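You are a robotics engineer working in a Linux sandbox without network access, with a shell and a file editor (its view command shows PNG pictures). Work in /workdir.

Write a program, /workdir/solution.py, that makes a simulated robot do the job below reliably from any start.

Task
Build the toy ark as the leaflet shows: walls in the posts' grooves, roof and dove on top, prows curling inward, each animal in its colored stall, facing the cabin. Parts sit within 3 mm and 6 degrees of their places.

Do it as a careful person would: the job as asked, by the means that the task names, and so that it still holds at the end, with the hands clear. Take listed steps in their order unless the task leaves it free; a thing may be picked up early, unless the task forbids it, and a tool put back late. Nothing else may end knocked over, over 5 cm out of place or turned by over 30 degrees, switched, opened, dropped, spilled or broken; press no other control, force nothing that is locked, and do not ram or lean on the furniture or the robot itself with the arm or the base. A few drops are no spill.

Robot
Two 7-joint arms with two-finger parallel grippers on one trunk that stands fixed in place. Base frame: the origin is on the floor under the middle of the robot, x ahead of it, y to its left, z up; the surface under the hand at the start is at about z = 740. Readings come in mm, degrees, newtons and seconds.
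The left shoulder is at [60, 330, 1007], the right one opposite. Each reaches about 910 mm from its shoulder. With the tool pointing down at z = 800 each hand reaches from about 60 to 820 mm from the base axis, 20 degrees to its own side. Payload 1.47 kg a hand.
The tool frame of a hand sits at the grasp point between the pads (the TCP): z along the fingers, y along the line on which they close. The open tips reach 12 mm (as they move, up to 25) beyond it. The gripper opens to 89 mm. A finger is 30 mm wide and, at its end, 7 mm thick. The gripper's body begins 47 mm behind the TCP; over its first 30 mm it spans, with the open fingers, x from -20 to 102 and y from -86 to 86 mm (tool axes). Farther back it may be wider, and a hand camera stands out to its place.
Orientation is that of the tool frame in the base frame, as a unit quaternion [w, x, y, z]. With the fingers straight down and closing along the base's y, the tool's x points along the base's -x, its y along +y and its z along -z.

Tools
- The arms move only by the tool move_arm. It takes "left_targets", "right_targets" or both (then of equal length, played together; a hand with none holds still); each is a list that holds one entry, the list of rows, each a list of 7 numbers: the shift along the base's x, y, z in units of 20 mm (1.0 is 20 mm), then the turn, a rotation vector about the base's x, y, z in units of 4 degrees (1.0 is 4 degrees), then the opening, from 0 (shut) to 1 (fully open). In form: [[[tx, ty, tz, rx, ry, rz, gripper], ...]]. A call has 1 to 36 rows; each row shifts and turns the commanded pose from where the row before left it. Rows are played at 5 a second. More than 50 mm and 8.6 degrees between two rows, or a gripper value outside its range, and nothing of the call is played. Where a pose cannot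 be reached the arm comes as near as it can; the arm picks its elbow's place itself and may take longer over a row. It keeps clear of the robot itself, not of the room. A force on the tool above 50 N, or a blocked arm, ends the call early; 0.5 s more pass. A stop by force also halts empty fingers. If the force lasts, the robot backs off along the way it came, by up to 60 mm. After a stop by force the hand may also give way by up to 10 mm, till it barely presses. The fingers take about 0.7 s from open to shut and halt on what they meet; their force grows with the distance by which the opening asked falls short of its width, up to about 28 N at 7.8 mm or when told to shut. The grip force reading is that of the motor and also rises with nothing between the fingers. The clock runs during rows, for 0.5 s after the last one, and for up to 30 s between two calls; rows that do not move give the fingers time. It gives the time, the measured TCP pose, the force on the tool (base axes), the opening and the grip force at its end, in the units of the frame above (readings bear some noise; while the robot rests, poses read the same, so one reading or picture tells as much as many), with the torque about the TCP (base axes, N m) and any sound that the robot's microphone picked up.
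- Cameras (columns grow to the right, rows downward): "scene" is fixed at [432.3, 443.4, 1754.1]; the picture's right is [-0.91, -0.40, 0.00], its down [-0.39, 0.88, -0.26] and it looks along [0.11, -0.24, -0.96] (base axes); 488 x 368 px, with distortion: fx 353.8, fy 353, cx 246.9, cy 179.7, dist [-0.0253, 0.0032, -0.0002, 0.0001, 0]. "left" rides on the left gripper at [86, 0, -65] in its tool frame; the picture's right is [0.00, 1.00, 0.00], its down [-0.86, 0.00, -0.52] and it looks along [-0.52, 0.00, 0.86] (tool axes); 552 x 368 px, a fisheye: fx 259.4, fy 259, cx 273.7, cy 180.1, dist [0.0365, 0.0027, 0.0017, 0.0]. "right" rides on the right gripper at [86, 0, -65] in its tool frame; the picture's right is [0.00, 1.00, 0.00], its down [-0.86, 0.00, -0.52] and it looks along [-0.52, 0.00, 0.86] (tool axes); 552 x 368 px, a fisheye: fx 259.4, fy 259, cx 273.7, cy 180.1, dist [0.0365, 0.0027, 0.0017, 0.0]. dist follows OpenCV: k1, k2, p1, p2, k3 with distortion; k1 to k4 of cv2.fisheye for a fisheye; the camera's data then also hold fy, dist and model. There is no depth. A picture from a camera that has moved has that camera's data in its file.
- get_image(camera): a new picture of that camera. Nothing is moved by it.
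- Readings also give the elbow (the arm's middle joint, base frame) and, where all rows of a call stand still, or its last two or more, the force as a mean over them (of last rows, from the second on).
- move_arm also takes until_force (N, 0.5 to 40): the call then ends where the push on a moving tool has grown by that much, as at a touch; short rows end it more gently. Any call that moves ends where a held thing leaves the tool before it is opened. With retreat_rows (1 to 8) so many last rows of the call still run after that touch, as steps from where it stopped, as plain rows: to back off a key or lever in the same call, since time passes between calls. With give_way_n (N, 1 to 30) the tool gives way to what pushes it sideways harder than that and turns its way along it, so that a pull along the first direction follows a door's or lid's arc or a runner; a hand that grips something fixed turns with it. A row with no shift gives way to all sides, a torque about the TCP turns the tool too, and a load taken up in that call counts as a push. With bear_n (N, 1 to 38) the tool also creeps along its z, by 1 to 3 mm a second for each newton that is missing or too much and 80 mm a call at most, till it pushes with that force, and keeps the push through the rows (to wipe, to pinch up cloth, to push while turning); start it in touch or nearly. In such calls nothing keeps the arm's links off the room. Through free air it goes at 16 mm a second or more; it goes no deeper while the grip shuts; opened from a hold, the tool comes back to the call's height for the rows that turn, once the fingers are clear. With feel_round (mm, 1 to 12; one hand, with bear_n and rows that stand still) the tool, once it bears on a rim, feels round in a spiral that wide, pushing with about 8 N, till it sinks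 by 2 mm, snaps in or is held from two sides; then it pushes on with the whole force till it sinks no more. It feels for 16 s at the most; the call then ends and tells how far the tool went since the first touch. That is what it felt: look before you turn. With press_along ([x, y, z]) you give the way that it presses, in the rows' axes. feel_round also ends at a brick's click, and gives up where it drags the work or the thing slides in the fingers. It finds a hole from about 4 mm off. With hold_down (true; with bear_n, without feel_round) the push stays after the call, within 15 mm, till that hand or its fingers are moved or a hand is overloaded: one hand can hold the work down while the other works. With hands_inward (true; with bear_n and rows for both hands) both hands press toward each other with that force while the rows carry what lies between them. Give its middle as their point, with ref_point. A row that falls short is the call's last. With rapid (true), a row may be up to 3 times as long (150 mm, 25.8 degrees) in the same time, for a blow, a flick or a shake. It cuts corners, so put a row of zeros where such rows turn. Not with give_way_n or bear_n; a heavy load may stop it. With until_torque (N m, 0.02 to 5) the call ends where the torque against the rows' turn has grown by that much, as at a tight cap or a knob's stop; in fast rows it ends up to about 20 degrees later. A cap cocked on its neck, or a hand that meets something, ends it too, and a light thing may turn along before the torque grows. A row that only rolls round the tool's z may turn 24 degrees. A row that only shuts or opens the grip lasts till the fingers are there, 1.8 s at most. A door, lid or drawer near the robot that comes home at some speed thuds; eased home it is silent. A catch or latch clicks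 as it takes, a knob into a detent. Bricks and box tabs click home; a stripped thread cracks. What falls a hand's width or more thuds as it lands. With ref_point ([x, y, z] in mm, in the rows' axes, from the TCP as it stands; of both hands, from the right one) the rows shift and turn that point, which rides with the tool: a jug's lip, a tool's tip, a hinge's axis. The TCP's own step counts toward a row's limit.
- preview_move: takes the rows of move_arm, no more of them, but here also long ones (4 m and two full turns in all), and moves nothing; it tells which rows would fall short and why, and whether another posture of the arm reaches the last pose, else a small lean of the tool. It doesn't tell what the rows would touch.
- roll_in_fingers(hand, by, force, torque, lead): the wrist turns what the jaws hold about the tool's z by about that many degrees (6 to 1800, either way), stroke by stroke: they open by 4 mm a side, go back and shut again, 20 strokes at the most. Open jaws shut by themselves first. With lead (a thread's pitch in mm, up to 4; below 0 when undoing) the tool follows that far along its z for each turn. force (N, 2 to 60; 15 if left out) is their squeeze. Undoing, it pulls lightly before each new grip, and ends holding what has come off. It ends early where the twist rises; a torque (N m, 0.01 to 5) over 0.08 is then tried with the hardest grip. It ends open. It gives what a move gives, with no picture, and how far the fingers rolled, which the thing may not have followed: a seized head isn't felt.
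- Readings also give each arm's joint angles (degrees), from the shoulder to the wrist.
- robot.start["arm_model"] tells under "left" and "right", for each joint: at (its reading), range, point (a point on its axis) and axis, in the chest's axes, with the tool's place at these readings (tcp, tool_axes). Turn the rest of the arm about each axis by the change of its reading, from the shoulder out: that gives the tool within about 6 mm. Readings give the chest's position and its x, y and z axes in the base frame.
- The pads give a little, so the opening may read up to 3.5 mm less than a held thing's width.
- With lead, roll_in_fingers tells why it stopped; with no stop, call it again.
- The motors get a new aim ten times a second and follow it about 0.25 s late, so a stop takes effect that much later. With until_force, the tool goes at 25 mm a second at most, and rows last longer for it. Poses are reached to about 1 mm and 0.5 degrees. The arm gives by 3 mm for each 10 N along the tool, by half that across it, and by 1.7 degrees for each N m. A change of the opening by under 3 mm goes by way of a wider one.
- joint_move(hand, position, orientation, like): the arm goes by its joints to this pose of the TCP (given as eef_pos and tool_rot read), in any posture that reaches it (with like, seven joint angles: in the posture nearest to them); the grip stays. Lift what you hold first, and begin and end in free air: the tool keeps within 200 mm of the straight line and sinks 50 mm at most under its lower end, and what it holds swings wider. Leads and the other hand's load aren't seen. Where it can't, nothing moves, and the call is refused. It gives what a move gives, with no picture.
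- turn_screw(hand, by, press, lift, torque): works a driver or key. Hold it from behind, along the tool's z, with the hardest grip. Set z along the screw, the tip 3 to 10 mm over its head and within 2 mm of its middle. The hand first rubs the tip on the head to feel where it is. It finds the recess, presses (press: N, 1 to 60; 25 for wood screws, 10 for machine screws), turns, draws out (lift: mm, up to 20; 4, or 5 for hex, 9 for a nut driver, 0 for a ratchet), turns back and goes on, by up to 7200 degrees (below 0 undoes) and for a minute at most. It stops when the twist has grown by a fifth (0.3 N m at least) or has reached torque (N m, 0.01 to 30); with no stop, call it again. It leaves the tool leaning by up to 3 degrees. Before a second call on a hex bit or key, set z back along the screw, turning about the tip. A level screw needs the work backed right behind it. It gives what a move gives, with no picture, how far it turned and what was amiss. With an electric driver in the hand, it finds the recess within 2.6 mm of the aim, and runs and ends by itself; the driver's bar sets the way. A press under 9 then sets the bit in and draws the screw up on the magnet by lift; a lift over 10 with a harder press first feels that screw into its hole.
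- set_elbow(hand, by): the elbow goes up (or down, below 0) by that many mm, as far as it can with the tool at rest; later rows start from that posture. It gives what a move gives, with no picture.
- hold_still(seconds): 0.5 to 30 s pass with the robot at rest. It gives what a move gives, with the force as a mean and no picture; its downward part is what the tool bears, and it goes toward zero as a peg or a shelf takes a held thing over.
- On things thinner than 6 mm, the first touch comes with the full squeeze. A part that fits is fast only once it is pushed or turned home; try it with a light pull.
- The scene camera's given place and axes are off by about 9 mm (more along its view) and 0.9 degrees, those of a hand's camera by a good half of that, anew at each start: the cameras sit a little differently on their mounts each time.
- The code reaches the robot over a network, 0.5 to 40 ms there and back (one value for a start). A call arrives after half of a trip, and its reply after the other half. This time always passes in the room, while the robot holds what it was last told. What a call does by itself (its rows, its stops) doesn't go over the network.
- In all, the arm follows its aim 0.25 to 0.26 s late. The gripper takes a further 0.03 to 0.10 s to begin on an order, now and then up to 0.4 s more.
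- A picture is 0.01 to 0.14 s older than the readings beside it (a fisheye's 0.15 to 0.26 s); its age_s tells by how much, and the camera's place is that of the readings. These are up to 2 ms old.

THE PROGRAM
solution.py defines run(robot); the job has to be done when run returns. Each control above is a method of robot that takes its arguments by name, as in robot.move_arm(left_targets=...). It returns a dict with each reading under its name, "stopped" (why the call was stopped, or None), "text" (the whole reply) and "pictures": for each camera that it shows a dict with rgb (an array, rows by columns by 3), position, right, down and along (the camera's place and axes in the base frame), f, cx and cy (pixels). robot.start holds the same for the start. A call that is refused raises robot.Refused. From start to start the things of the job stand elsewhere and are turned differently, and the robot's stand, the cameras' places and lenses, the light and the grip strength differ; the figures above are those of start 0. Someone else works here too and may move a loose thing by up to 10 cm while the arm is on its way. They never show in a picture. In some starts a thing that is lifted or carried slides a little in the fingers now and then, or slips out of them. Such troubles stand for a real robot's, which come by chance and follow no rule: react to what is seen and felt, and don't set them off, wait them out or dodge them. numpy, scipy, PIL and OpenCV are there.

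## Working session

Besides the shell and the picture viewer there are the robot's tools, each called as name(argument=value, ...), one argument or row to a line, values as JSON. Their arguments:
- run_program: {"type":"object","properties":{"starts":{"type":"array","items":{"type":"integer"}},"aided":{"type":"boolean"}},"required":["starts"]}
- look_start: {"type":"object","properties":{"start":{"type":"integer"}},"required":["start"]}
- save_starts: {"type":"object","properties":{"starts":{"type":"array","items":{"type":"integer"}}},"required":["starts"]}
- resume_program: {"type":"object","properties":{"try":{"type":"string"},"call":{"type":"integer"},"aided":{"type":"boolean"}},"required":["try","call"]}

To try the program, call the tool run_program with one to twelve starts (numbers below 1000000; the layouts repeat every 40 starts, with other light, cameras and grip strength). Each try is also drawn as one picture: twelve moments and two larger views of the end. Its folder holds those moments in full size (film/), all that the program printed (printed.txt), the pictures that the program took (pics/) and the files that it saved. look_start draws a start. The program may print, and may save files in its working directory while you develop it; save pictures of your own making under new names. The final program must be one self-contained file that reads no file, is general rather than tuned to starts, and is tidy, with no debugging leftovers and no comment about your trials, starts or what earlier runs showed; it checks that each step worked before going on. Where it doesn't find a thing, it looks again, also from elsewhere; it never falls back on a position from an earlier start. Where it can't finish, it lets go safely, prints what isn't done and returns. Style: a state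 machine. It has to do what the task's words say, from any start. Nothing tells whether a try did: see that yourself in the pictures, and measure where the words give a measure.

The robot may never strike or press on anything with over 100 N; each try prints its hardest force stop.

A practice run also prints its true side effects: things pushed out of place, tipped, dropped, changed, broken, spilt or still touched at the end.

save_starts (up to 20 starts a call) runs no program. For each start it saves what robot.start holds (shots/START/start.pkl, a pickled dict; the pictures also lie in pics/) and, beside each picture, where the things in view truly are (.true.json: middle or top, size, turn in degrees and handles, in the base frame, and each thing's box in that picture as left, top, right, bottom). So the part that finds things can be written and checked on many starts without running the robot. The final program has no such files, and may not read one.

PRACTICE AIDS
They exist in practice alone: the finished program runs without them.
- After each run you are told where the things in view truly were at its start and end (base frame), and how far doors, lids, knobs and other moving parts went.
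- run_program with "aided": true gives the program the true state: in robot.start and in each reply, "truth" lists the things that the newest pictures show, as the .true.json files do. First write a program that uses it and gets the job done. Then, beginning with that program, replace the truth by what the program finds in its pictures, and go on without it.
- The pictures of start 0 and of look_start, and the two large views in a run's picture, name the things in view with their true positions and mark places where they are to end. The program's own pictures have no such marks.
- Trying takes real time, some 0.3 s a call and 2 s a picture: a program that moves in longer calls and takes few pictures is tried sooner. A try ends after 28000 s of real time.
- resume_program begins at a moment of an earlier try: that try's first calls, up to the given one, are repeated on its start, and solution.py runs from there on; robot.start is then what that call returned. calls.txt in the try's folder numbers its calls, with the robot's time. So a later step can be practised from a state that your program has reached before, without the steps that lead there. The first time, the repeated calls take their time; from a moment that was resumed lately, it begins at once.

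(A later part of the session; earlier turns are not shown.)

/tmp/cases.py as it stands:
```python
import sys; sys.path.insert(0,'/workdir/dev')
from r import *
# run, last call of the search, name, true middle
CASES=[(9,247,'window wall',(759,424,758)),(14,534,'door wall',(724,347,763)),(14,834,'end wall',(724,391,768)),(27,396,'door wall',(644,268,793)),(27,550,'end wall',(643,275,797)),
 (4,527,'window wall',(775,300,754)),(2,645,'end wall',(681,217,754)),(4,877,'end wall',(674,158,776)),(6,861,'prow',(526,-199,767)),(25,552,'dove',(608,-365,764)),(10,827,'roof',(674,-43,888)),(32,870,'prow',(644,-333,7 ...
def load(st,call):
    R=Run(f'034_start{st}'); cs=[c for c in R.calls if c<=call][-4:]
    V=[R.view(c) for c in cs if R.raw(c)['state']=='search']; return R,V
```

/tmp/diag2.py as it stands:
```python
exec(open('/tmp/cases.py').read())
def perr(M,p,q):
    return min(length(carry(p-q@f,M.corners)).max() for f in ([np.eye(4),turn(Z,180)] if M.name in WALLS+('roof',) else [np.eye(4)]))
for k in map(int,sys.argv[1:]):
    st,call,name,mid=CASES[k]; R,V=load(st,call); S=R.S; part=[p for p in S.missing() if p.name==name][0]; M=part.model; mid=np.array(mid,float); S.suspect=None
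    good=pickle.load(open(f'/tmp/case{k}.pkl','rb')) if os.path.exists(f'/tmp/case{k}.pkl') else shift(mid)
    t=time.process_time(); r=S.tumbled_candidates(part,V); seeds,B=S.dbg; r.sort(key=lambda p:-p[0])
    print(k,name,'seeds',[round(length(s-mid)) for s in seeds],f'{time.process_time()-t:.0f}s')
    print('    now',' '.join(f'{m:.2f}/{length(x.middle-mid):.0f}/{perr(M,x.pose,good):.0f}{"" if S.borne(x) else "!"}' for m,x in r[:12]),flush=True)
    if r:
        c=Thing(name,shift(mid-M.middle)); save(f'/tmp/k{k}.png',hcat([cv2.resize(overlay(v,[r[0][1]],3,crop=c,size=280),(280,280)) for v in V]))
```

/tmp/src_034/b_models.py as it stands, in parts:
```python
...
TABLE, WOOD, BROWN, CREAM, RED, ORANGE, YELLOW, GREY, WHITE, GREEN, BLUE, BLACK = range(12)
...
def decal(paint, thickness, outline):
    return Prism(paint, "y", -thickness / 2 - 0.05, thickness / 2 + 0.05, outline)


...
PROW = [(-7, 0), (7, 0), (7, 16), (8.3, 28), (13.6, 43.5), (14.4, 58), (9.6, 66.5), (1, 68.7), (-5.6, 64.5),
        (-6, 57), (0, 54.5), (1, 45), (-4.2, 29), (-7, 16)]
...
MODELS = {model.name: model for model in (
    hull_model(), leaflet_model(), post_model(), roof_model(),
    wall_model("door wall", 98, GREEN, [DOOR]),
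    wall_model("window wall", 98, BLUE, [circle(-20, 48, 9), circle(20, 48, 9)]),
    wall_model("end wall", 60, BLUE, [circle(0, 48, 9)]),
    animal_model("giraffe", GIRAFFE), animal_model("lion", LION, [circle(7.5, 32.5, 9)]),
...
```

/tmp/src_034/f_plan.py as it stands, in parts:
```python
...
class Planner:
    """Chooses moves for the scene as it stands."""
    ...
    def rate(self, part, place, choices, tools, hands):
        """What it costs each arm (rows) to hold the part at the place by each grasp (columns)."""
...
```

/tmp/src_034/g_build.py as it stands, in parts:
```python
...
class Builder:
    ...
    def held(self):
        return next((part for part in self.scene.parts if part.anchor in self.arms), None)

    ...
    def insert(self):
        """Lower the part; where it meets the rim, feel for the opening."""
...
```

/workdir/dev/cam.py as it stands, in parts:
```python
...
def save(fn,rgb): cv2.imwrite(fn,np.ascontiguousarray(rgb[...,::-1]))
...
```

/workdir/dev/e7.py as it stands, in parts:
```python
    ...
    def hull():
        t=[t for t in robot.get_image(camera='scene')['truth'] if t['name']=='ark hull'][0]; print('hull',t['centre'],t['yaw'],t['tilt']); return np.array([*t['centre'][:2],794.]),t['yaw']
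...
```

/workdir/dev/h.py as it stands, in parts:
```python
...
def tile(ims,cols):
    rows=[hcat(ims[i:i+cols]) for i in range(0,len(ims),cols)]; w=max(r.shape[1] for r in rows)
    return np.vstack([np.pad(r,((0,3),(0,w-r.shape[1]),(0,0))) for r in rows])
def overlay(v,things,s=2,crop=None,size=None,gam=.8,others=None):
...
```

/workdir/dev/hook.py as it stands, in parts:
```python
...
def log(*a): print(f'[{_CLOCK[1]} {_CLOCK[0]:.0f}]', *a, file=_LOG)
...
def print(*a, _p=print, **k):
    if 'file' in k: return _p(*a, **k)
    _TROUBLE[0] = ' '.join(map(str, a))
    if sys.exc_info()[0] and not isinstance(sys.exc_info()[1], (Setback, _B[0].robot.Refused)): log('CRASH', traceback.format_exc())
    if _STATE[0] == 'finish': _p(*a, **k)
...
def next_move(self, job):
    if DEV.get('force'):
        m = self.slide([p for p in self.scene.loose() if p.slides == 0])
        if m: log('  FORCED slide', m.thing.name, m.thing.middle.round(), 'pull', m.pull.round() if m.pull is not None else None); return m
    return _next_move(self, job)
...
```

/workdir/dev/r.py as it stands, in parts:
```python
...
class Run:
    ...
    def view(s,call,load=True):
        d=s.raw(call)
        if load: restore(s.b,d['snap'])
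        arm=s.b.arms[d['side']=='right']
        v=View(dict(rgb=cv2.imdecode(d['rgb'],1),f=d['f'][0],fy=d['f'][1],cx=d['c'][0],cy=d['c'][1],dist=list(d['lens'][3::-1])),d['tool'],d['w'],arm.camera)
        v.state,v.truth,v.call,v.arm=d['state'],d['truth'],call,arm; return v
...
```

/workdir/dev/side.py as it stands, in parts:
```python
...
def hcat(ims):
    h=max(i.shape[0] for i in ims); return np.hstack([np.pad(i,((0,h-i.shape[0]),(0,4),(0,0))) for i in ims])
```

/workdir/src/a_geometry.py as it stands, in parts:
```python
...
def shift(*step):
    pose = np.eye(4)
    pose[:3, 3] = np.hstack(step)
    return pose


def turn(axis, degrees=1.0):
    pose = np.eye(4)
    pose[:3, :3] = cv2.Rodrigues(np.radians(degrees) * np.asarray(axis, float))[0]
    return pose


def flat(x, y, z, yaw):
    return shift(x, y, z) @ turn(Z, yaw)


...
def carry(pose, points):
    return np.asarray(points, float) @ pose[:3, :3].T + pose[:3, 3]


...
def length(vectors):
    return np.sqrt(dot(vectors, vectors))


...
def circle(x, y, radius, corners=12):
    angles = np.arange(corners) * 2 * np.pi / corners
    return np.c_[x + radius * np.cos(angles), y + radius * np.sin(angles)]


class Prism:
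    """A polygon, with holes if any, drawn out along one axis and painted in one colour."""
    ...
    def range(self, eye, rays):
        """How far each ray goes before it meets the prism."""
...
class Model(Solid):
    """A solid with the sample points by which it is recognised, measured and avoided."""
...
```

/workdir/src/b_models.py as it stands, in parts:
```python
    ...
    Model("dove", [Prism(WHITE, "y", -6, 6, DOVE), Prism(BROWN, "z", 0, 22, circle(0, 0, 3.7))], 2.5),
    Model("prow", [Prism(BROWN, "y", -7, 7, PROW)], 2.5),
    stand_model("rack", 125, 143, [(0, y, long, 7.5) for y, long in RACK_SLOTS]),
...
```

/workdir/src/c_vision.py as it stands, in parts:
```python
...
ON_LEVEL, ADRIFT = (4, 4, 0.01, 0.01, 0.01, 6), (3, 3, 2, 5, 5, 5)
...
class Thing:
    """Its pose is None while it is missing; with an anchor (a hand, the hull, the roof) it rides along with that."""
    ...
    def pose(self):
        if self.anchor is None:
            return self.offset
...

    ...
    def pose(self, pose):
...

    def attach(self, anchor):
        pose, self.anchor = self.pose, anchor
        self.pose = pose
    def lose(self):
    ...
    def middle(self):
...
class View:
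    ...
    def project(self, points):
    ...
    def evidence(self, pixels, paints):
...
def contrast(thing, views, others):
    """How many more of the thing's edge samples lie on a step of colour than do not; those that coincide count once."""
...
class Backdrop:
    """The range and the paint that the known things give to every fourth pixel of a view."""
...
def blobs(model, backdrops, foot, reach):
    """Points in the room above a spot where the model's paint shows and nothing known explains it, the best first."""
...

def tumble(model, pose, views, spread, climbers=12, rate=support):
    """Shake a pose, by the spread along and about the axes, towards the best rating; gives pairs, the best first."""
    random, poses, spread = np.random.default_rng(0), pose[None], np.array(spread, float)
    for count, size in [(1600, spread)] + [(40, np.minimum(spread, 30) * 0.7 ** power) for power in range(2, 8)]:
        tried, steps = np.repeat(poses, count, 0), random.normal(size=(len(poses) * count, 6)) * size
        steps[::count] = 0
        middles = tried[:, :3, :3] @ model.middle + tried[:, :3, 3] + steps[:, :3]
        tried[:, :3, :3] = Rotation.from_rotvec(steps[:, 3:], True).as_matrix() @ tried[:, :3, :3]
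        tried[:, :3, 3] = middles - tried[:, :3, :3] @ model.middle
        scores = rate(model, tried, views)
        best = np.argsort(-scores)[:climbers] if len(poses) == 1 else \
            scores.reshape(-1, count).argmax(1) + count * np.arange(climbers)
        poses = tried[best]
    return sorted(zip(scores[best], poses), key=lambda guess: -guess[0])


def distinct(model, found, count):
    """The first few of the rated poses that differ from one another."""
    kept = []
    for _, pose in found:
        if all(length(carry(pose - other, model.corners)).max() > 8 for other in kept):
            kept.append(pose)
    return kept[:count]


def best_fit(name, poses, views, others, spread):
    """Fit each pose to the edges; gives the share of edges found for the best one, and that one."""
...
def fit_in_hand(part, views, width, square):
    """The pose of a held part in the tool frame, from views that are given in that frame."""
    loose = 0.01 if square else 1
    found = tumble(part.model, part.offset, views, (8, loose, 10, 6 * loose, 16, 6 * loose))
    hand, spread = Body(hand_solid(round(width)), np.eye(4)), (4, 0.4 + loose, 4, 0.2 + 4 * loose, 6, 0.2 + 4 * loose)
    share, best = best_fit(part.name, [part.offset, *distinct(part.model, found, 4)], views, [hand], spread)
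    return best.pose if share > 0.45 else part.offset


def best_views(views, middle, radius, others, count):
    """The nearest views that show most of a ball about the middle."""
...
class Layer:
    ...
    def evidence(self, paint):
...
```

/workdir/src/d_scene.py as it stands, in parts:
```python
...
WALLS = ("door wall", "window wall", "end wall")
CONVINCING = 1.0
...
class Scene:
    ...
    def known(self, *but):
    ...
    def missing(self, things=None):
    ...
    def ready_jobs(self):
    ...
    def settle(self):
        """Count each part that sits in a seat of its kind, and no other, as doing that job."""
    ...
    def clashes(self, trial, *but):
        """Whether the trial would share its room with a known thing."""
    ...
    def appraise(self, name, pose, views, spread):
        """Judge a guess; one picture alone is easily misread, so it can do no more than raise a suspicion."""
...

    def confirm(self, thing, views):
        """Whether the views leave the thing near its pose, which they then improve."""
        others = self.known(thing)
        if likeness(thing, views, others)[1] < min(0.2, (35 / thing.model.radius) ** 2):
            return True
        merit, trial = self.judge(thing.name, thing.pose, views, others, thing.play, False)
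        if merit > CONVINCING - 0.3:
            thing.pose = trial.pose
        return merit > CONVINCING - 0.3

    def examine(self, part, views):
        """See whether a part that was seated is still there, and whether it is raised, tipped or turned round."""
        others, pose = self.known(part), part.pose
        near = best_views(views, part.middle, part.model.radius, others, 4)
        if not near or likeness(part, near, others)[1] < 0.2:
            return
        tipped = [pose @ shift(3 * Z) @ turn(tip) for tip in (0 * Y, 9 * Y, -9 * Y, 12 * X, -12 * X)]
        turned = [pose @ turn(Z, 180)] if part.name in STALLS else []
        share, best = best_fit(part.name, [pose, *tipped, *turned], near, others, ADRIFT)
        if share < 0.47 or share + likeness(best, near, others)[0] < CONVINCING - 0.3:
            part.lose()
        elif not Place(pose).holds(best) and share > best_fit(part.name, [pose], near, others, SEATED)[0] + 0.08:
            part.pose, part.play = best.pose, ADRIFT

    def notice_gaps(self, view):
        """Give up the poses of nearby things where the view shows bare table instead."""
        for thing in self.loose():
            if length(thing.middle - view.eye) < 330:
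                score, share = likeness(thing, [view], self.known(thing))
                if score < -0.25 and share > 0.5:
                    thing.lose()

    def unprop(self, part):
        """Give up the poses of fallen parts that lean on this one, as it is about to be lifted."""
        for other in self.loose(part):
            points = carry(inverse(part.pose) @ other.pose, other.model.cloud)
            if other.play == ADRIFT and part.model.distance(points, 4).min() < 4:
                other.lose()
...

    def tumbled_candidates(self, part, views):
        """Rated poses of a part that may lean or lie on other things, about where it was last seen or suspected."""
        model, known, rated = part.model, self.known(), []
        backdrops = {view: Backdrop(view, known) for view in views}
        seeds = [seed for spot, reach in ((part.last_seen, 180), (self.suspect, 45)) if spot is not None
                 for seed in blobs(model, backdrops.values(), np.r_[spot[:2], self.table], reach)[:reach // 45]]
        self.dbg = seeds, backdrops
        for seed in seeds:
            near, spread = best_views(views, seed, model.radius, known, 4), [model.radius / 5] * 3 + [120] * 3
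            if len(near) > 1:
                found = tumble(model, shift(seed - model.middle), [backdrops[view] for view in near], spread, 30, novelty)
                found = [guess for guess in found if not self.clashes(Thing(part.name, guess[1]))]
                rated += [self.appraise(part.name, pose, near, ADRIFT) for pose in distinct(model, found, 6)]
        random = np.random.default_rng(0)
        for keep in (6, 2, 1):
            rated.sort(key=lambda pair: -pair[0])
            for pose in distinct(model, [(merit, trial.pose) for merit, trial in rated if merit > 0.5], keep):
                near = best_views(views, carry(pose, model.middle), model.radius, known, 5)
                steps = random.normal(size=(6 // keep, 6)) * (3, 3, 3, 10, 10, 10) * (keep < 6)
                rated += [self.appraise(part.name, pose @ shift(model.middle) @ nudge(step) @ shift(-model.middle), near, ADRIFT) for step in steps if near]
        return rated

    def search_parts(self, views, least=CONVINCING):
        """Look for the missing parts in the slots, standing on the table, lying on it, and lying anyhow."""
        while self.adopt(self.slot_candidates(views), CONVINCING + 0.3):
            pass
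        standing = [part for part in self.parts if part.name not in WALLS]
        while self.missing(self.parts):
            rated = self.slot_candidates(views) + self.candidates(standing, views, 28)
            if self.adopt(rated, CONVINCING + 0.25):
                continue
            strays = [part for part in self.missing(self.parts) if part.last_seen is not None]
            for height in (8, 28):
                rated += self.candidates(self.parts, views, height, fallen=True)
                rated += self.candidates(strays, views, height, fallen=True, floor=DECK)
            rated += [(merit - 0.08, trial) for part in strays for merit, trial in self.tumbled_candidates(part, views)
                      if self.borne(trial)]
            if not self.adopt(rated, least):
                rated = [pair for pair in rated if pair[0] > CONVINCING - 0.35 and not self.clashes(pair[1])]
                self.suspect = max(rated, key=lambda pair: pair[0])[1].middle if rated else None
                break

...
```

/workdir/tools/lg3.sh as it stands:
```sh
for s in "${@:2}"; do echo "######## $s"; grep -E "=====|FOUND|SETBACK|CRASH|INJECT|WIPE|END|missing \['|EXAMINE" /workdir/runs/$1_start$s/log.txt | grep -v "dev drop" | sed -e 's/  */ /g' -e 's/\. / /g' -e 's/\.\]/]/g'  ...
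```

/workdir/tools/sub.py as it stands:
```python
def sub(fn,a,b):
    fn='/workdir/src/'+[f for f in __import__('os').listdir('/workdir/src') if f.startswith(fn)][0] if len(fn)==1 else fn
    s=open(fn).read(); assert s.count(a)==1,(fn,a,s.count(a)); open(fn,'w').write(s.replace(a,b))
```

View /workdir/view/a.png

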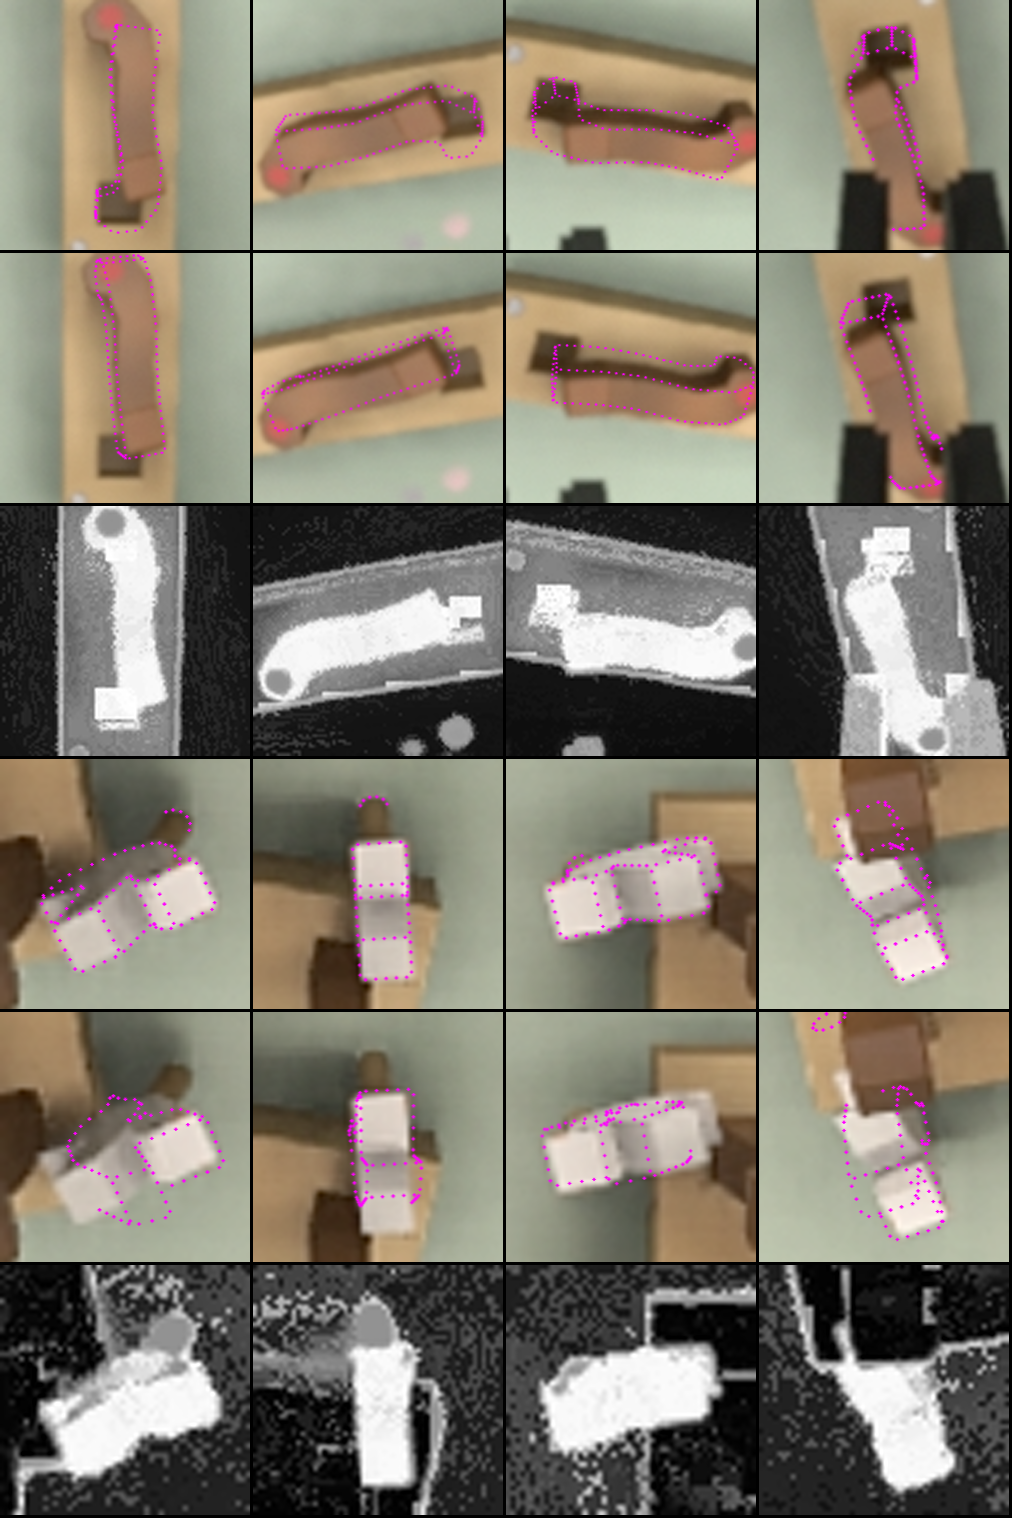

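```bash
cd /workdir && cat > /tmp/t9.py <<'EOF'
exec(open('/tmp/cases.py').read())
st,call,name,mid=CASES[8]; R,V=load(st,call); S=R.S; M=MODELS[name]; mid=np.array(mid,float)
near=best_views(V,mid,M.radius,S.known(),4)
P=[flat(*mid[:2],S.table+20,y)@r for r in M.rests if abs(r[2,1])>.9 for y in range(0,360,10)]
sh,T=best_fit(name,P,near,S.known(),ON_LEVEL); sh,T=best_fit(name,[T.pose],near,S.known(),ON_LEVEL); print(sh,T.middle-mid,T.pose[2,:3],S.appraise(name,T.pose,near,ON_LEVEL)[0]); pickle.dump(T.pose,open('/tmp/case8.pkl','wb'))
g=np.array([(x,7*np.sign(T.pose[2,1]),z) for x in np.arange(-8,15,.25) for z in np.arange(50,70,.25)])
for v in near:
    e=v.evidence(v.project(carry(T.pose,g)),RED); b=v.evidence(v.project(carry(T.pose,g)),BROWN); m=e>b+.0; m&=e>.2; print(g[m].mean(0),np.sqrt(m.sum()/16/np.pi),e.max())
save('/workdir/view/a.png',hcat([overlay(v,[T],3,crop=T,size=280) for v in near]))
EOF
python /tmp/t9.py
```

```text
0.6878306878306878 [-0.78  0.6  -0.32] [-0. -1. -0.] 1.2651929202766385
[ 3.02 -7.   61.31] 4.24315954652552 0.99902344
[ 2.81 -7.   61.5 ] 4.453614799556362 1.0
[ 3.11 -7.   61.45] 4.087941905733129 0.9995117
[ 2.98 -7.   62.1 ] 4.349660200527055 1.0
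```

```bash
cd /workdir && cat >> /tmp/t9.py <<'EOF'
for x,z in ((3,61.5),(3.4,61.5),(2.6,61.5),(3,62),(3,61)):
  print(x,z,[ (r,round(float(contrast(TT_,near,S.known())),1)) for r in (2.8,3.2,3.6,4,4.4) for TT_ in [Thing('prow',T.pose)] if not setattr(TT_,'model',Model("prow", [Prism(BROWN, "y", -7, 7, PROW), decal(RED, 14, circle(x, z, r,8))], 2.5))], contrast(T,near,S.known()))
EOF
python /tmp/t9.py | tail -5
cat > /tmp/e3.py <<'EOF'
exec(open('/workdir/tools/sub.py').read())
sub('b','''[Prism(BROWN, "y", -7, 7, PROW)]''','''[Prism(BROWN, "y", -7, 7, PROW), decal(RED, 14, circle(3, 61.5, 3.7, 8))]''')
sub('c',open('/workdir/src/c_vision.py').read().split('def tumble')[1].split('def distinct')[0],'''(model, poses, views, spread, rate=support):
    """Shake poses, by the spread along and about the axes, towards the best rating; gives pairs, the best first."""
    random, poses = np.random.default_rng(0), np.array(poses)
    for power in range(2, 8):
        steps = random.normal(size=(len(poses), 40, 6)) * spread * 0.7 ** power
        steps[:, 0] = 0
        tried = shaken(model, np.repeat(poses, 40, 0), steps.reshape(-1, 6))
        scores = rate(model, tried, views).reshape(-1, 40)
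        poses = tried[scores.argmax(1) + 40 * np.arange(len(poses))]
    return sorted(zip(scores.max(1), poses), key=lambda guess: -guess[0])


''')
sub('c','''def tumble(''','''def shaken(model, poses, steps):
    """Each pose after its step along and about the axes through the model's middle."""
    middles, poses = poses[:, :3, :3] @ model.middle + poses[:, :3, 3] + steps[:, :3], poses.copy()
    poses[:, :3, :3] = Rotation.from_rotvec(steps[:, 3:], True).as_matrix() @ poses[:, :3, :3]
    poses[:, :3, 3] = middles - poses[:, :3, :3] @ model.middle
    return poses


def scatter(model, pose, views, spread, count, rate=support):
    """The best rated of many poses that are strewn about this one."""
    poses = shaken(model, np.tile(pose, (1600, 1, 1)), np.random.default_rng(0).normal(size=(1600, 6)) * spread)
    return poses[np.argsort(-rate(model, poses, views))[:count]]


def tumble(''')
sub('c','''    found = tumble(part.model, part.offset, views, (8, loose, 10, 6 * loose, 16, 6 * loose))
''','''    doubt = (8, loose, 10, 6 * loose, 16, 6 * loose)
    found = tumble(part.model, scatter(part.model, part.offset, views, doubt, 12), views, doubt)
''')
sub('d',open('/workdir/src/d_scene.py').read().split('    def tumbled_candidates')[1].split('    def search_parts')[0],'''(self, part, views):
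        """Rated poses of a part that may lean or lie on other things, about where it was last seen or suspected."""
        model, known, rated = part.model, self.known(), []
        backdrops, doubt = {view: Backdrop(view, known) for view in views}, [model.radius / 5] * 3
        seeds = [seed for spot, reach in ((part.last_seen, 180), (self.suspect, 45)) if spot is not None
                 for seed in blobs(model, backdrops.values(), np.r_[spot[:2], self.table], reach)[:reach // 45]]
        spins = [shift(model.middle) @ turn(Y, spin) @ turn(Z, flip) @ shift(-model.middle)
                 for spin in range(0, 360, 30) for flip in (0, 180)]
        self.dbg = seeds, backdrops
        for seed in seeds:
            near = best_views(views, seed, model.radius, known, 4)
            if len(near) < 2:
                continue
            behind = [backdrops[view] for view in near]
            poses = scatter(model, shift(seed - model.middle), behind, doubt + [120] * 3, 30, novelty)
            for swing, count in ((30, 6), (10, 16)):
                found = tumble(model, poses, behind, doubt + [swing] * 3, novelty)
                found = [guess for guess in found if not self.clashes(Thing(part.name, guess[1]))]
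                fits = [self.pursue(part.name, pose, near) for pose in distinct(model, found, count)]
                merit, best = max(fits, key=lambda pair: pair[0], default=(0, None))
                rated += fits
                if merit < CONVINCING / 2:
                    break
                poses = best.pose @ spins
        return rated

''')
sub('d','''    def confirm(self''','''    def pursue(self, name, pose, views):
        """Appraise a rough guess again and again, for as long as it is promising and gains by that."""
        least, (merit, trial) = CONVINCING / 2, self.appraise(name, pose, views, ADRIFT)
        while merit > least:
            least, again = merit + 0.05, self.appraise(name, trial.pose, views, ADRIFT)
            merit, trial = again if again[0] > merit else (merit, trial)
        return merit, trial

    def confirm(self''')
EOF
python /tmp/e3.py
(timeout 400 python /tmp/diag2.py 0 1 2 3 4 5 > /tmp/d1.txt 2>&1 & timeout 400 python /tmp/diag2.py 6 7 8 9 10 11 > /tmp/d2.txt 2>&1; wait); cat /tmp/d1.txt /tmp/d2.txt
```

```text
3 61.5 [(2.8, 232.4), (3.2, 237.8), (3.6, 241.4), (4, 249.4), (4.4, 246.3)] 222.03257724685324
3.4 61.5 [(2.8, 232.2), (3.2, 237.2), (3.6, 241.4), (4, 250.4), (4.4, 248.3)] 222.03257724685324
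2.6 61.5 [(2.8, 232.1), (3.2, 237.2), (3.6, 241.0), (4, 248.3), (4.4, 247.3)] 222.03257724685324
3 62 [(2.8, 231.3), (3.2, 236.3), (3.6, 240.7), (4, 246.3), (4.4, 244.4)] 222.03257724685324
3 61 [(2.8, 232.4), (3.2, 238.0), (3.6, 242.0), (4, 250.4), (4.4, 249.2)] 222.03257724685324
0 window wall seeds [13, 99, 159, 147] 8s
    now 1.32/1/0 1.31/1/0 1.31/1/0 1.31/1/0 1.31/1/0 1.31/1/0 1.30/1/1 1.29/1/0 1.29/1/0 1.28/1/0 1.27/1/0 1.27/1/0
1 door wall seeds [33, 36, 245, 160] 11s
    now 1.51/2/1 1.51/2/1 1.50/2/1 1.49/2/1 1.49/2/0 1.48/2/0 1.48/2/1 1.48/2/0 1.48/2/0 1.29/2/0 1.28/2/0 1.25/2/72
2 end wall seeds [18, 64, 65, 284] 10s
    now 1.42/2/7 1.42/2/6 1.41/2/6 1.40/2/6 1.40/2/6 1.32/2/6 1.32/2/6 1.31/2/6 1.31/2/6 1.31/2/6 1.30/2/6 1.23/2/72
3 door wall seeds [37, 29, 198, 169] 15s
    now 1.29/4/1 1.28/4/1 1.27/4/1 1.26/4/1 1.22/4/1 1.22/4/1 1.22/4/1 1.22/4/1 1.21/4/1 1.10/4/72 0.98/4/6 0.98/4/6
4 end wall seeds [35, 37, 27, 203] 17s
    now 0.98/14/97 0.97/14/97 0.96/14/97 0.95/14/97 0.93/13/96 0.92/13/96 0.78/15/97 0.76/16/62 0.75/15/56 0.71/14/98 0.69/8/82 0.68/7/62
5 window wall seeds [14, 114, 152, 185] 11s
    now 1.45/1/0 1.44/2/1 1.44/1/0 1.44/1/0 1.44/2/0 1.44/1/0 1.44/1/0 1.43/1/0 1.37/1/0 1.37/1/0 1.36/1/0 1.36/1/0
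6 end wall seeds [18, 184, 257, 68] 7s
    now 1.41/4/0 1.40/4/0 1.40/4/0 1.40/4/0 1.40/4/0 1.39/4/0 1.39/4/0 1.39/4/0 1.39/4/0 1.23/4/71 1.22/4/71 1.10/7/14
7 end wall seeds [19, 161, 135, 185] 9s
    now 1.66/1/0 1.66/0/0 1.66/1/1 1.66/0/0 1.65/0/0 1.65/1/0 1.65/1/1 1.65/1/0 1.65/1/0 1.64/0/0 1.64/0/0 1.56/1/71
8 prow seeds [15, 23, 173, 212] 15s
    now 1.37/1/1 1.36/1/1 1.35/1/0 1.35/1/1 1.35/1/1 1.35/2/5! 1.35/1/1 1.35/1/1 1.35/1/1 1.34/1/1 1.21/13/24! 1.04/3/20!
9 dove seeds [163, 195, 8, 147] 11s
    now 1.50/2/0 1.50/2/0 1.37/9/38! 1.23/12/45! 1.16/5/40 1.14/12/51 1.11/9/44! 1.10/8/42! 1.08/8/40! 1.07/13/48 1.07/15/58 1.06/17/60
10 roof seeds [63] 12s
    now 1.63/1/0 1.63/1/0 1.63/1/0 1.63/1/0 1.62/1/0 1.62/1/0 1.62/1/0 1.62/1/0 1.61/1/0 1.61/1/0 0.90/22/57 0.84/19/40!
11 prow seeds [293, 293, 301, 48] 0s
    now 
```

```bash
cd /workdir && python - <<'EOF'
exec(open('/workdir/tools/sub.py').read())
sub('b','circle(3, 61.5, 3.7, 8)','circle(3.2, 61.3, 4.1, 8)')
EOF
cat /tmp/sreg.py; sed -n '/_step = /,$p' dev/hook.py | head -120
cat > /tmp/plan1.py <<'EOF'
exec(open('/tmp/cases.py').read())
def show(m):
    if not m: return None
    t=m.thing.pose@m.grasp.tool
    return f'{m.cost:.1f} {m.thing.name} {m.arm.side} w{m.grasp.width:.0f} sq{m.grasp.square} lean {np.degrees(np.arccos(-t[2,2])):.0f} -> '+(f'pull {m.pull.round()}' if m.place is None else f'{m.place.anchor and m.place.anchor.name} {m.place.pose[:3,3].round()} up {m.place.pose[2,:3]}')
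def setup(k):
    st,call,name,mid=CASES[k]; R,V=load(st,call); S=R.S; part=[p for p in S.missing() if p.name==name][0]
    part.pose=pickle.load(open(f'/tmp/case{k}.pkl','rb')); part.play=ADRIFT; part.slides=0; return R,S,part
if __name__=='__main__':
  for k in map(int,sys.argv[1:]):
    R,S,part=setup(k); print('CASE',k,part.name,part.middle.round(),part.pose[2,:3])
    if R.b.held(): R.b.held().lose()
    for i in range(8):
        S.settle(); t=time.process_time(); m=None
        if part.job: print('   done'); break
        for job in S.ready_jobs():
            if job.name in WALLS+(part.name,):
                m=Planner(S,R.b.arms).next_move(job)
                if m: break
        print('   ',show(m),f'{time.process_time()-t:.0f}s',flush=True)
        if not m or m.place is None: break
        m.thing.attach(None); m.thing.pose=m.place.pose; m.thing.moves+=1
EOF
(timeout 500 python /tmp/plan1.py 0 1 3 8 > /tmp/d1.txt 2>&1 & timeout 500 python /tmp/plan1.py 5 6 7 9 10 > /tmp/d2.txt 2>&1; wait); cat /tmp/d1.txt /tmp/d2.txt
```

```text
import sys; sys.path.insert(0,'/workdir/dev')
from r import *
import re
_a=Scene.adopt; LAST=[None]
def adopt(self,rated,least):
    LAST[0]=(rated,self.known()); return _a(self,rated,least)
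Scene.adopt=adopt
dirs=[d for p in sys.argv[3:] for d in sorted(glob.glob(f'/workdir/runs/{p}*'))]
for d in dirs[int(sys.argv[1])::int(sys.argv[2])]:
    if not os.path.exists(d+'/static.pkl'): continue
    R=Run(d.split('/')[-1]); S=R.S; L=open(d+'/log.txt').read()
    marks=sorted(int(f.split('/')[-1][1:5]) for f in glob.glob(d+'/s[0-9]*.pkl'))
    for fn in sorted(glob.glob(d+'/s*_search.pkl')):
        c0=int(fn.split('/')[-1][1:5]); c1=min([m for m in marks if m>c0],default=9999); cs=[c for c in R.calls if c0<c<=c1]
        if not cs: continue
        V=[R.view(c) for c in cs]; miss=S.missing(S.parts)
        if not miss or S.hull.pose is None or miss[0].last_seen is None: continue
        n=R.b.searches+1; S.suspect=None; S.search_parts(V,CONVINCING+.13*(3-n)); rated,known=LAST[0]
        logged=[re.sub(' +',' ',l)[:44] for l in re.findall(rf'\[{c1} \d+\] +FOUND (.*)',L)]
        out=[]; kept=[]
        for m,t in sorted(rated,key=lambda p:-p[0]):
            if m>.85 and all(length(t.middle-k.middle)>35 for k in kept) and not S.clashes(t,*miss):
                kept.append(t); near=best_views(V,t.middle,t.model.radius,known,5); ls=[p.last_seen for p in miss if p.name==t.name][0]
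                out.append(f"{'*' if any(p.pose is t.pose for p in miss) else ''}{m:.2f}@{t.middle.round().astype(int).tolist()} n{len(near)} r{min([length(v.eye-t.middle) for v in near],default=0):.0f} d{length((t.middle-ls)[:2]) if ls is not None else -1:.0f}".replace(', ',','))
        print(d[14:],c0,f's{n}',[p.name for p in miss],' '.join(out[:3]),'' if all(p.pose is not None for p in miss)==bool(logged) else f'LOG {logged}',flush=True)
_step = Builder.step
def step(self, state):
    name = _STATE[0] = state.__name__; t = time.process_time(); m = self.move
    pickle.dump((name, snapshot(self)), open(f's{_CLOCK[1]:04d}_{name}.pkl', 'wb'))
    if name == 'approach':
        lean = lambda P: round(np.degrees(np.arccos(-(P @ m.grasp.tool)[2, 2].clip(-1, 1))))
        log('=====', m.arm.side, desc(m.thing), f'cost {m.cost:.1f} lean {lean(m.thing.pose)}', 'PULL' if m.place is None else f'{lean(m.place.pose)} -> {m.place.pose[:3,3].round(0)} {"STOP" if m.place.cost else ""} {"" if m.grasp.square else "ROUGH"} up {m.place.pose[2,:3].round(1)}', 'tool', m.grasp.tool[:3, 3].round(0))
    elif name not in ('choose', 'pick', 'transport', 'align', 'insert', 'press', 'release', 'replan'): log('state', name)
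    if name in ('release', 'centre'):
        log('  seated at', dpose(m.place.pose, m.thing.pose), 'F', m.arm.force)
    nxt = _step(self, state)
    if nxt == self.recover: log('SETBACK in', name, _TROUBLE[0])
    if name in ('survey', 'search') or not os.path.exists('static.pkl'):
        pickle.dump(dict(ev=[a.camera.evidence for a in self.arms], top=self.scene.tabletop, bare=self.scene.bare, start={k: v for k, v in self.robot.start.items() if k != 'pictures'}), open('static.pkl', 'wb'))
        log(name, f'cpu {time.process_time()-t:.0f}', 'missing', [x.name for x in self.scene.missing()])
    if name == 'survey':
        for x in self.scene.known(): log('   ', desc(x), f'{getattr(x,"merit",0):.2f}')
        log([dpose(NOMINAL_MOUNT, a.camera.mount) for a in self.arms])
    if name == 'pick' and m.thing.anchor: log('  picked w', m.arm.width, 'of', round(m.grasp.width, 1), 'dev', dpose(m.grasp.tool, inverse(m.thing.offset)))
    if DEV.get('until') and DEV['until'](self, nxt): return None
    return nxt
Builder.step = step
_TROUBLE = ['']
def print(*a, _p=print, **k):
    if 'file' in k: return _p(*a, **k)
    _TROUBLE[0] = ' '.join(map(str, a))
    if sys.exc_info()[0] and not isinstance(sys.exc_info()[1], (Setback, _B[0].robot.Refused)): log('CRASH', traceback.format_exc())
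    if _STATE[0] == 'finish': _p(*a, **k)
_judge, _confirm = Scene.judge, Scene.confirm
def judge(self, *a, **k):
    r = _judge(self, *a, **k); self.lastmerit = r[0]; return r
def confirm(self, thing, views, *a, **k):
    p = thing.pose; self.lastmerit = -9; r = _confirm(self, thing, views, *a, **k)
    log('  confirm', _STATE[0], thing.name, r, f'{self.lastmerit:.2f}', dpose(p, thing.pose), truedev(thing)); return r
Scene.judge, Scene.confirm = judge, confirm
_slippage = slippage
def slippage(part, view):
    r = _slippage(part, view); log('  slippage', r, truedev(part)); return r
def _traced(name):
    f = getattr(Arm, name)
    def g(self, *a, **k):
        r = f(self, *a, **k); b = _B[0]
        if _STATE[0] in ('insert', 'press') and (name == 'rub' or r or len(a) > 1 and a[1] in (1.5, 2, 3)):
            m = b.move; log('     ', name, a[0] if name == 'rub' else r, dpose(shift(m.place.depth * Z) @ m.place.pose, m.thing.pose), self.force)
        return r
    setattr(Arm, name, g)
_traced('rub'); _traced('glide')
def truetilt(t): return f"{truedev(t)} mine tilt {np.degrees(np.arccos(t.pose[2,2].clip(-1,1))):.0f}" if t.pose is not None else ''
_fit = fit_in_hand
def fit_in_hand(part, views, width, square):
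    old = part.offset; t = time.process_time(); new = part.offset = _fit(part, views, width, square)
    log('  measured', dpose(old, new), 'vs injected', dpose(_TRUE[0], new) if _TRUE[0] is not None else '', truetilt(part), f'cpu {time.process_time()-t:.1f}'); return new
_examine, _adopt = Scene.examine, Scene.adopt
def examine(self, part, views):
    p = part.pose; _examine(self, part, views)
    if part.pose is None or not np.allclose(p, part.pose): log('  EXAMINE', desc(part), truetilt(part))
def adopt(self, rated, least):
    miss = self.missing(); r = _adopt(self, rated, least)
    if _STATE[0] == 'search':
        for t in miss:
            if t.pose is not None: log('  FOUND', desc(t), f'{max(m for m, x in rated if x.pose is t.pose):.2f}', t.play == ADRIFT, truetilt(t))
    return r
Scene.examine, Scene.adopt = examine, adopt
_TRUE, _DONE, _RNG = [None], set(), np.random.default_rng(int(time.time()) + os.getpid())
_pick, _transport, _open = Builder.pick, Builder.transport, Scene.open_jobs
def pick(self):
    m = self.move; _TRUE[0] = None
    if m.thing.name in DEV.get('slide', ()) and m.thing not in _DONE and m.grasp.square and not m.place.cost:
        P = Planner(self.scene, self.arms); pad = shift(0, 0, fingertip(m.grasp.width) - 10)
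        for _ in range(40):
            tool = shift(_RNG.uniform(2, 14) * Z) @ m.thing.pose @ m.grasp.tool @ pad @ turn(Y, _RNG.uniform(-25, 25) * _RNG.choice([.2, 1])) @ inverse(pad)
            g = m.grasp._replace(tool=inverse(m.thing.pose) @ tool); q = pinch(m.thing.model, g.tool @ pad, True)
            if q and P.fits(m.arm, m.thing, Place(m.thing.pose), g):
                _DONE.add(m.thing); self.move = m._replace(grasp=g); m.arm.glide(shift(HOVER * Z) @ tool); nxt = _pick(self); self.move = m
                _TRUE[0] = m.thing.offset; m.thing.offset = inverse(m.grasp.tool); log('  INJECT slide', dpose(m.thing.offset, _TRUE[0])); return nxt
    return _pick(self)
def transport(self):
    m = self.move
    if m.thing.name in DEV.get('drop', ()) and m.thing not in _DONE and not m.place.cost:
        _DONE.add(m.thing); a = m.arm; end = m.place.pose @ inverse(m.thing.offset); t = _RNG.uniform(*DEV.get('along', (0, 1)))
        goal = shift((end - a.aim)[:3, 3] * t * [1, 1, 0]) @ a.aim; goal[2, 3] = self.scene.top() + 35 + length(carry(m.thing.offset, m.thing.model.corners)).max()
        goal = a.within_reach(goal @ turn(X, _RNG.choice([-1, 1]) * _RNG.uniform(5, 20)) @ turn(Y, _RNG.uniform(-10, 10)))
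        a.glide(a.aloft(a.aim, goal[2, 3])); a.glide(goal); a.grip(60); a.grip(0); log('  INJECT drop at', m.thing.middle.round(), t); raise Setback('dev drop')
    return _transport(self)
Builder.pick, Builder.transport = pick, transport
Scene.open_jobs = lambda s: [j for j in _open(s) if j.name in DEV.get('only', STOCK)]
def run(robot):
    log('ENV', _ENV); spy = Spy(robot); state = 'survey'; DEV.update(DEV.get('starts', {}).get(int(os.getcwd().split('start')[-1]), {}))
    if DEV.get('resume'):
        folder, call = DEV['resume']; folder = '/workdir/runs/' + folder
        st = pickle.load(open(folder + '/static.pkl', 'rb')); spy.start = {**st['start'], **{k: v for k, v in robot.start.items() if k.startswith(('left_', 'right_'))}}
    b = _B[0] = Builder(spy)
    if DEV.get('resume'):
        fn = max((f for f in os.listdir(folder) if f.startswith(f's{call:04d}_{DEV.get("state","")}')), key=lambda f: os.path.getmtime(folder + '/' + f))
        state, snap = pickle.load(open(folder + '/' + fn, 'rb')); restore(b, snap); _CLOCK[1] = call
        for a, e in zip(b.arms, st['ev']): setev(a.camera, e)
        b.scene.tabletop, b.scene.bare = st['top'], st['bare']
    state = getattr(b, state)
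    try:
        if DEV.get('first'): DEV['first'](b)
        while state: state = b.step(state)
        if DEV.get('last'): DEV['last'](b)
    except Exception:
        log(traceback.format_exc()); raise
    log('END', [j.name for j in b.scene.open_jobs()], f'cpu {time.process_time():.0f}', 'MB', __import__('resource').getrusage(0).ru_maxrss // 1000, 'setbacks', b.setbacks)
_next_move = Planner.next_move
def next_move(self, job):
    if DEV.get('force'):
        m = self.slide([p for p in self.scene.loose() if p.slides == 0])
        if m: log('  FORCED slide', m.thing.name, m.thing.middle.round(), 'pull', m.pull.round() if m.pull is not None else None); return m
    return _next_move(self, job)
Planner.next_move = next_move
_wipe = Arm.wipe
def wipe(self, path, push):
    p = self.pose[:3, 3].copy(); _wipe(self, path, push)
    if len(path) > 15: log('  WIPE', (self.pose[:3, 3] - p).round(1), 'F', self.force, self.stopped)
Arm.wipe = wipe
_road = Planner.low_road
def low_road(self, arm, part, goal, *then):
    t = time.process_time(); r = _road(self, arm, part, goal, *then)
CASE 0 window wall [759. 423. 757.] [-0.24 -0.97 -0.05]
    26.7 window wall left w71 sqFalse lean 22 -> full rack [710. 422. 795.] up [-1.  0. -0.] 7s
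    6.7 window wall left w6 sqTrue lean 36 -> hull [721.  48. 794.] up [0. 0. 1.] 1s
   done
CASE 1 door wall [723. 345. 764.] [0.   1.   0.02]
    1.7 end wall left w6 sqTrue lean 12 -> hull [699.  12. 794.] up [0. 0. 1.] 6s
    1.1 end wall left w6 sqTrue lean 6 -> hull [698. 122. 794.] up [0. 0. 1.] 4s
    25.9 door wall left w71 sqFalse lean 36 -> full rack [760. 422. 795.] up [-1.  0. -0.] 3s
    5.8 door wall left w6 sqTrue lean 45 -> hull [663.  66. 794.] up [-0.  0.  1.] 1s
   done
CASE 3 door wall [645. 272. 791.] [0.   0.49 0.87]
    5.5 door wall left w6 sqTrue lean 32 -> hull [651.  -1. 794.] up [-0.  0.  1.] 2s
   done
CASE 8 prow [ 525. -198.  767.] [-0. -1. -0.]
    1.0 prow right w14 sqTrue lean 0 -> hull [660. -35. 780.] up [0. 0. 1.] 1s
    21.9 prow right w20 sqFalse lean 45 -> None [506.   0. 740.] up [0. 0. 1.] 7s
    1.0 prow left w14 sqTrue lean 0 -> hull [669. 329. 780.] up [-0. -0.  1.] 1s
   done
CASE 5 window wall [774. 299. 755.] [-0.06  0.97  0.25]
    1.3 window wall left w0 sqFalse lean 20 -> pull [ 36. -59.   0.] 7s
CASE 6 end wall [678. 216. 754.] [-0.01  0.94  0.34]
    0.3 end wall left w0 sqFalse lean 0 -> pull [ 67. -16.   0.] 0s
CASE 7 end wall [674. 158. 776.] [-0.   -0.02  1.  ]
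    4.7 end wall left w6 sqTrue lean 24 -> hull [ 665. -121.  794.] up [0. 0. 1.] 1s
   done
CASE 9 dove [ 608. -367.  764.] [0.31 0.02 0.95]
    3.0 dove right w12 sqTrue lean 6 -> roof [682. -31. 894.] up [-0.   -0.01  1.  ] 1s
   done
CASE 10 roof [674. -43. 888.] [-0.08 -0.02  1.  ]
    9.2 roof right w16 sqTrue lean 16 -> None [500. 255. 740.] up [0. 0. 1.] 0s
    2.7 roof right w16 sqTrue lean 12 -> hull [676. -50. 858.] up [-0.  0.  1.] 0s
   done
```

```bash
cd /workdir && cat > /tmp/sreg2.py <<'EOF'
import sys; sys.path.insert(0,'/workdir/dev')
from r import *
import re
_a=Scene.adopt; LAST=[None]
def adopt(self,rated,least):
    LAST[0]=(rated,self.known()); return _a(self,rated,least)
Scene.adopt=adopt
dirs=[d for p in sys.argv[3:] for d in sorted(glob.glob(f'/workdir/runs/{p}*'))]
for d in dirs[int(sys.argv[1])::int(sys.argv[2])]:
    if not os.path.exists(d+'/static.pkl'): continue
    R=Run(d.split('/')[-1]); S=R.S; L=open(d+'/log.txt').read(); V=[]
    marks=sorted(int(f.split('/')[-1][1:5]) for f in glob.glob(d+'/s[0-9]*.pkl'))
    for fn in sorted(glob.glob(d+'/s*_search.pkl')):
        c0=int(fn.split('/')[-1][1:5]); c1=min([m for m in marks if m>c0],default=9999); cs=[c for c in R.calls if c0<c<=c1]
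        if not cs: continue
        new=[R.view(c) for c in cs]; miss=S.missing(S.parts); n=R.b.searches+1; V=(V[-20:] if n>1 else [])+new
        if not miss or S.hull.pose is None or miss[0].last_seen is None or len(miss)>1 or n==2: continue
        t0=time.process_time(); S.suspect=None; S.search_parts(V,CONVINCING+.13*(3-n)); rated,known=LAST[0]
        logged=[re.sub(' +',' ',l)[:44] for l in re.findall(rf'\[{c1} \d+\] +FOUND (.*)',L)]
        T=[t for v in new for t in map(truth_thing,v.truth or []) if t and t.name==miss[0].name]
        out=[]; kept=[]
        for m,t in sorted(rated,key=lambda p:-p[0]):
            if m>.85 and all(length(t.middle-k.middle)>35 for k in kept) and not S.clashes(t,*miss):
                kept.append(t)
                out.append(f"{'*' if any(p.pose is t.pose for p in miss) else ''}{m:.2f}{'T' if t.play==ADRIFT else ''}@{t.middle.round().astype(int).tolist()} e{min([length(x.middle-t.middle) for x in T],default=-1):.0f}".replace(', ',','))
        print(d[14:].replace('start',''),c0,f's{n}',miss[0].name,' '.join(out[:2]),'' if all(p.pose is not None for p in miss)==bool(logged) else f'LOG {logged}',f'{time.process_time()-t0:.0f}s',flush=True)
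EOF
(python /tmp/sreg2.py 0 1 034 > /tmp/sreg_a.txt 2>&1 &) ; bash tools/lg3.sh 034 2 | tail -22; sed -n '/def wipe/,/^    def [a-v]/p' src/e_arm.py
```

```text
[548 952] left end wall [674 334 745] yaw 0.0  cost 4.8 lean 24 24 -> [693 -69 794] 
[554 964] SETBACK in approach approach: the end wall is not seen where it was
[577 1000] FOUND end wall [675 334 745] yaw -0.3 up [ 0.01 -0.1 0.99] 1.54 False TRUE [0.4 0.4 1 ] yaw 0 tilt 6 
[577 1000] left end wall [675 257 745] yaw 0.2  cost 4.8 lean 24 24 -> [693 -69 794] 
[592 1023] INJECT slip at [679 184 876] 50
[615 1057] FOUND end wall [675 183 741] yaw 178 up [0.02 0.94 0.34] 1.31 True TRUE [-0.4 -0.4 0.4] yaw -180 tilt 71 
[615 1057] left end wall [675 183 741] yaw 178 up [0.02 0.94 0.34] cost 0.3 lean 0 PULL
[624 1092] WIPE [ 67 -11.5 -14.6] F [-0.5 -0.4 0.2] None
[645 1123] search cpu 10 missing ['end wall']
[703 1211] search cpu 19 missing ['end wall']
[761 1317] FOUND end wall [677 179 742] yaw -6.6 up [0.12 0.99 0 ] 1.01 False TRUE [-3.2 0.2 11.3] yaw 7 tilt 71 
[761 1317] left sheep [568 174 739] yaw -167  cost 5.8 lean 0 0 -> [469 185 740] STOP 
[782 1376] left end wall [677 179 742] yaw -6.6 up [0.12 0.99 0 ] cost 0.3 lean 0 PULL
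[790 1391] SETBACK in drag drag: the finger met something above its hold on the end wall
[814 1426] search cpu 9 missing ['end wall']
[872 1515] search cpu 19 missing ['end wall']
[930 1621] FOUND end wall [678 180 742] yaw -6.4 up [0.11 0.99 0 ] 1.01 False TRUE [-3.1 0.7 11.3] yaw 6 tilt 71 
[930 1621] left end wall [678 180 742] yaw -6.4 up [0.11 0.99 0 ] cost 0.3 lean 0 PULL
[938 1656] SETBACK in drag drag: the finger met something above its hold on the end wall
[962 1691] search cpu 11 missing ['end wall']
[1020 1781] search cpu 18 missing ['end wall']
[1020 1781] END ['end wall', 'end wall'] cpu 250 MB 236 setbacks 9
    def wipe(self, path, push):
        """Go along a level path, given from where the hand is, while bearing down."""
        steps = np.diff(path, axis=0, prepend=0) / 20
        self.play([[x, y, 0, 0, 0, 0, self.opening / FULL_OPENING] for x, y in steps.tolist()],
                  bear_n=push, press_along=[0, 0, -1])
        self.aim = shift(path[-1], self.pose[2, 3] - 0.3 * push - self.aim[2, 3]) @ self.aim

    def rub(self, radius, push):
```

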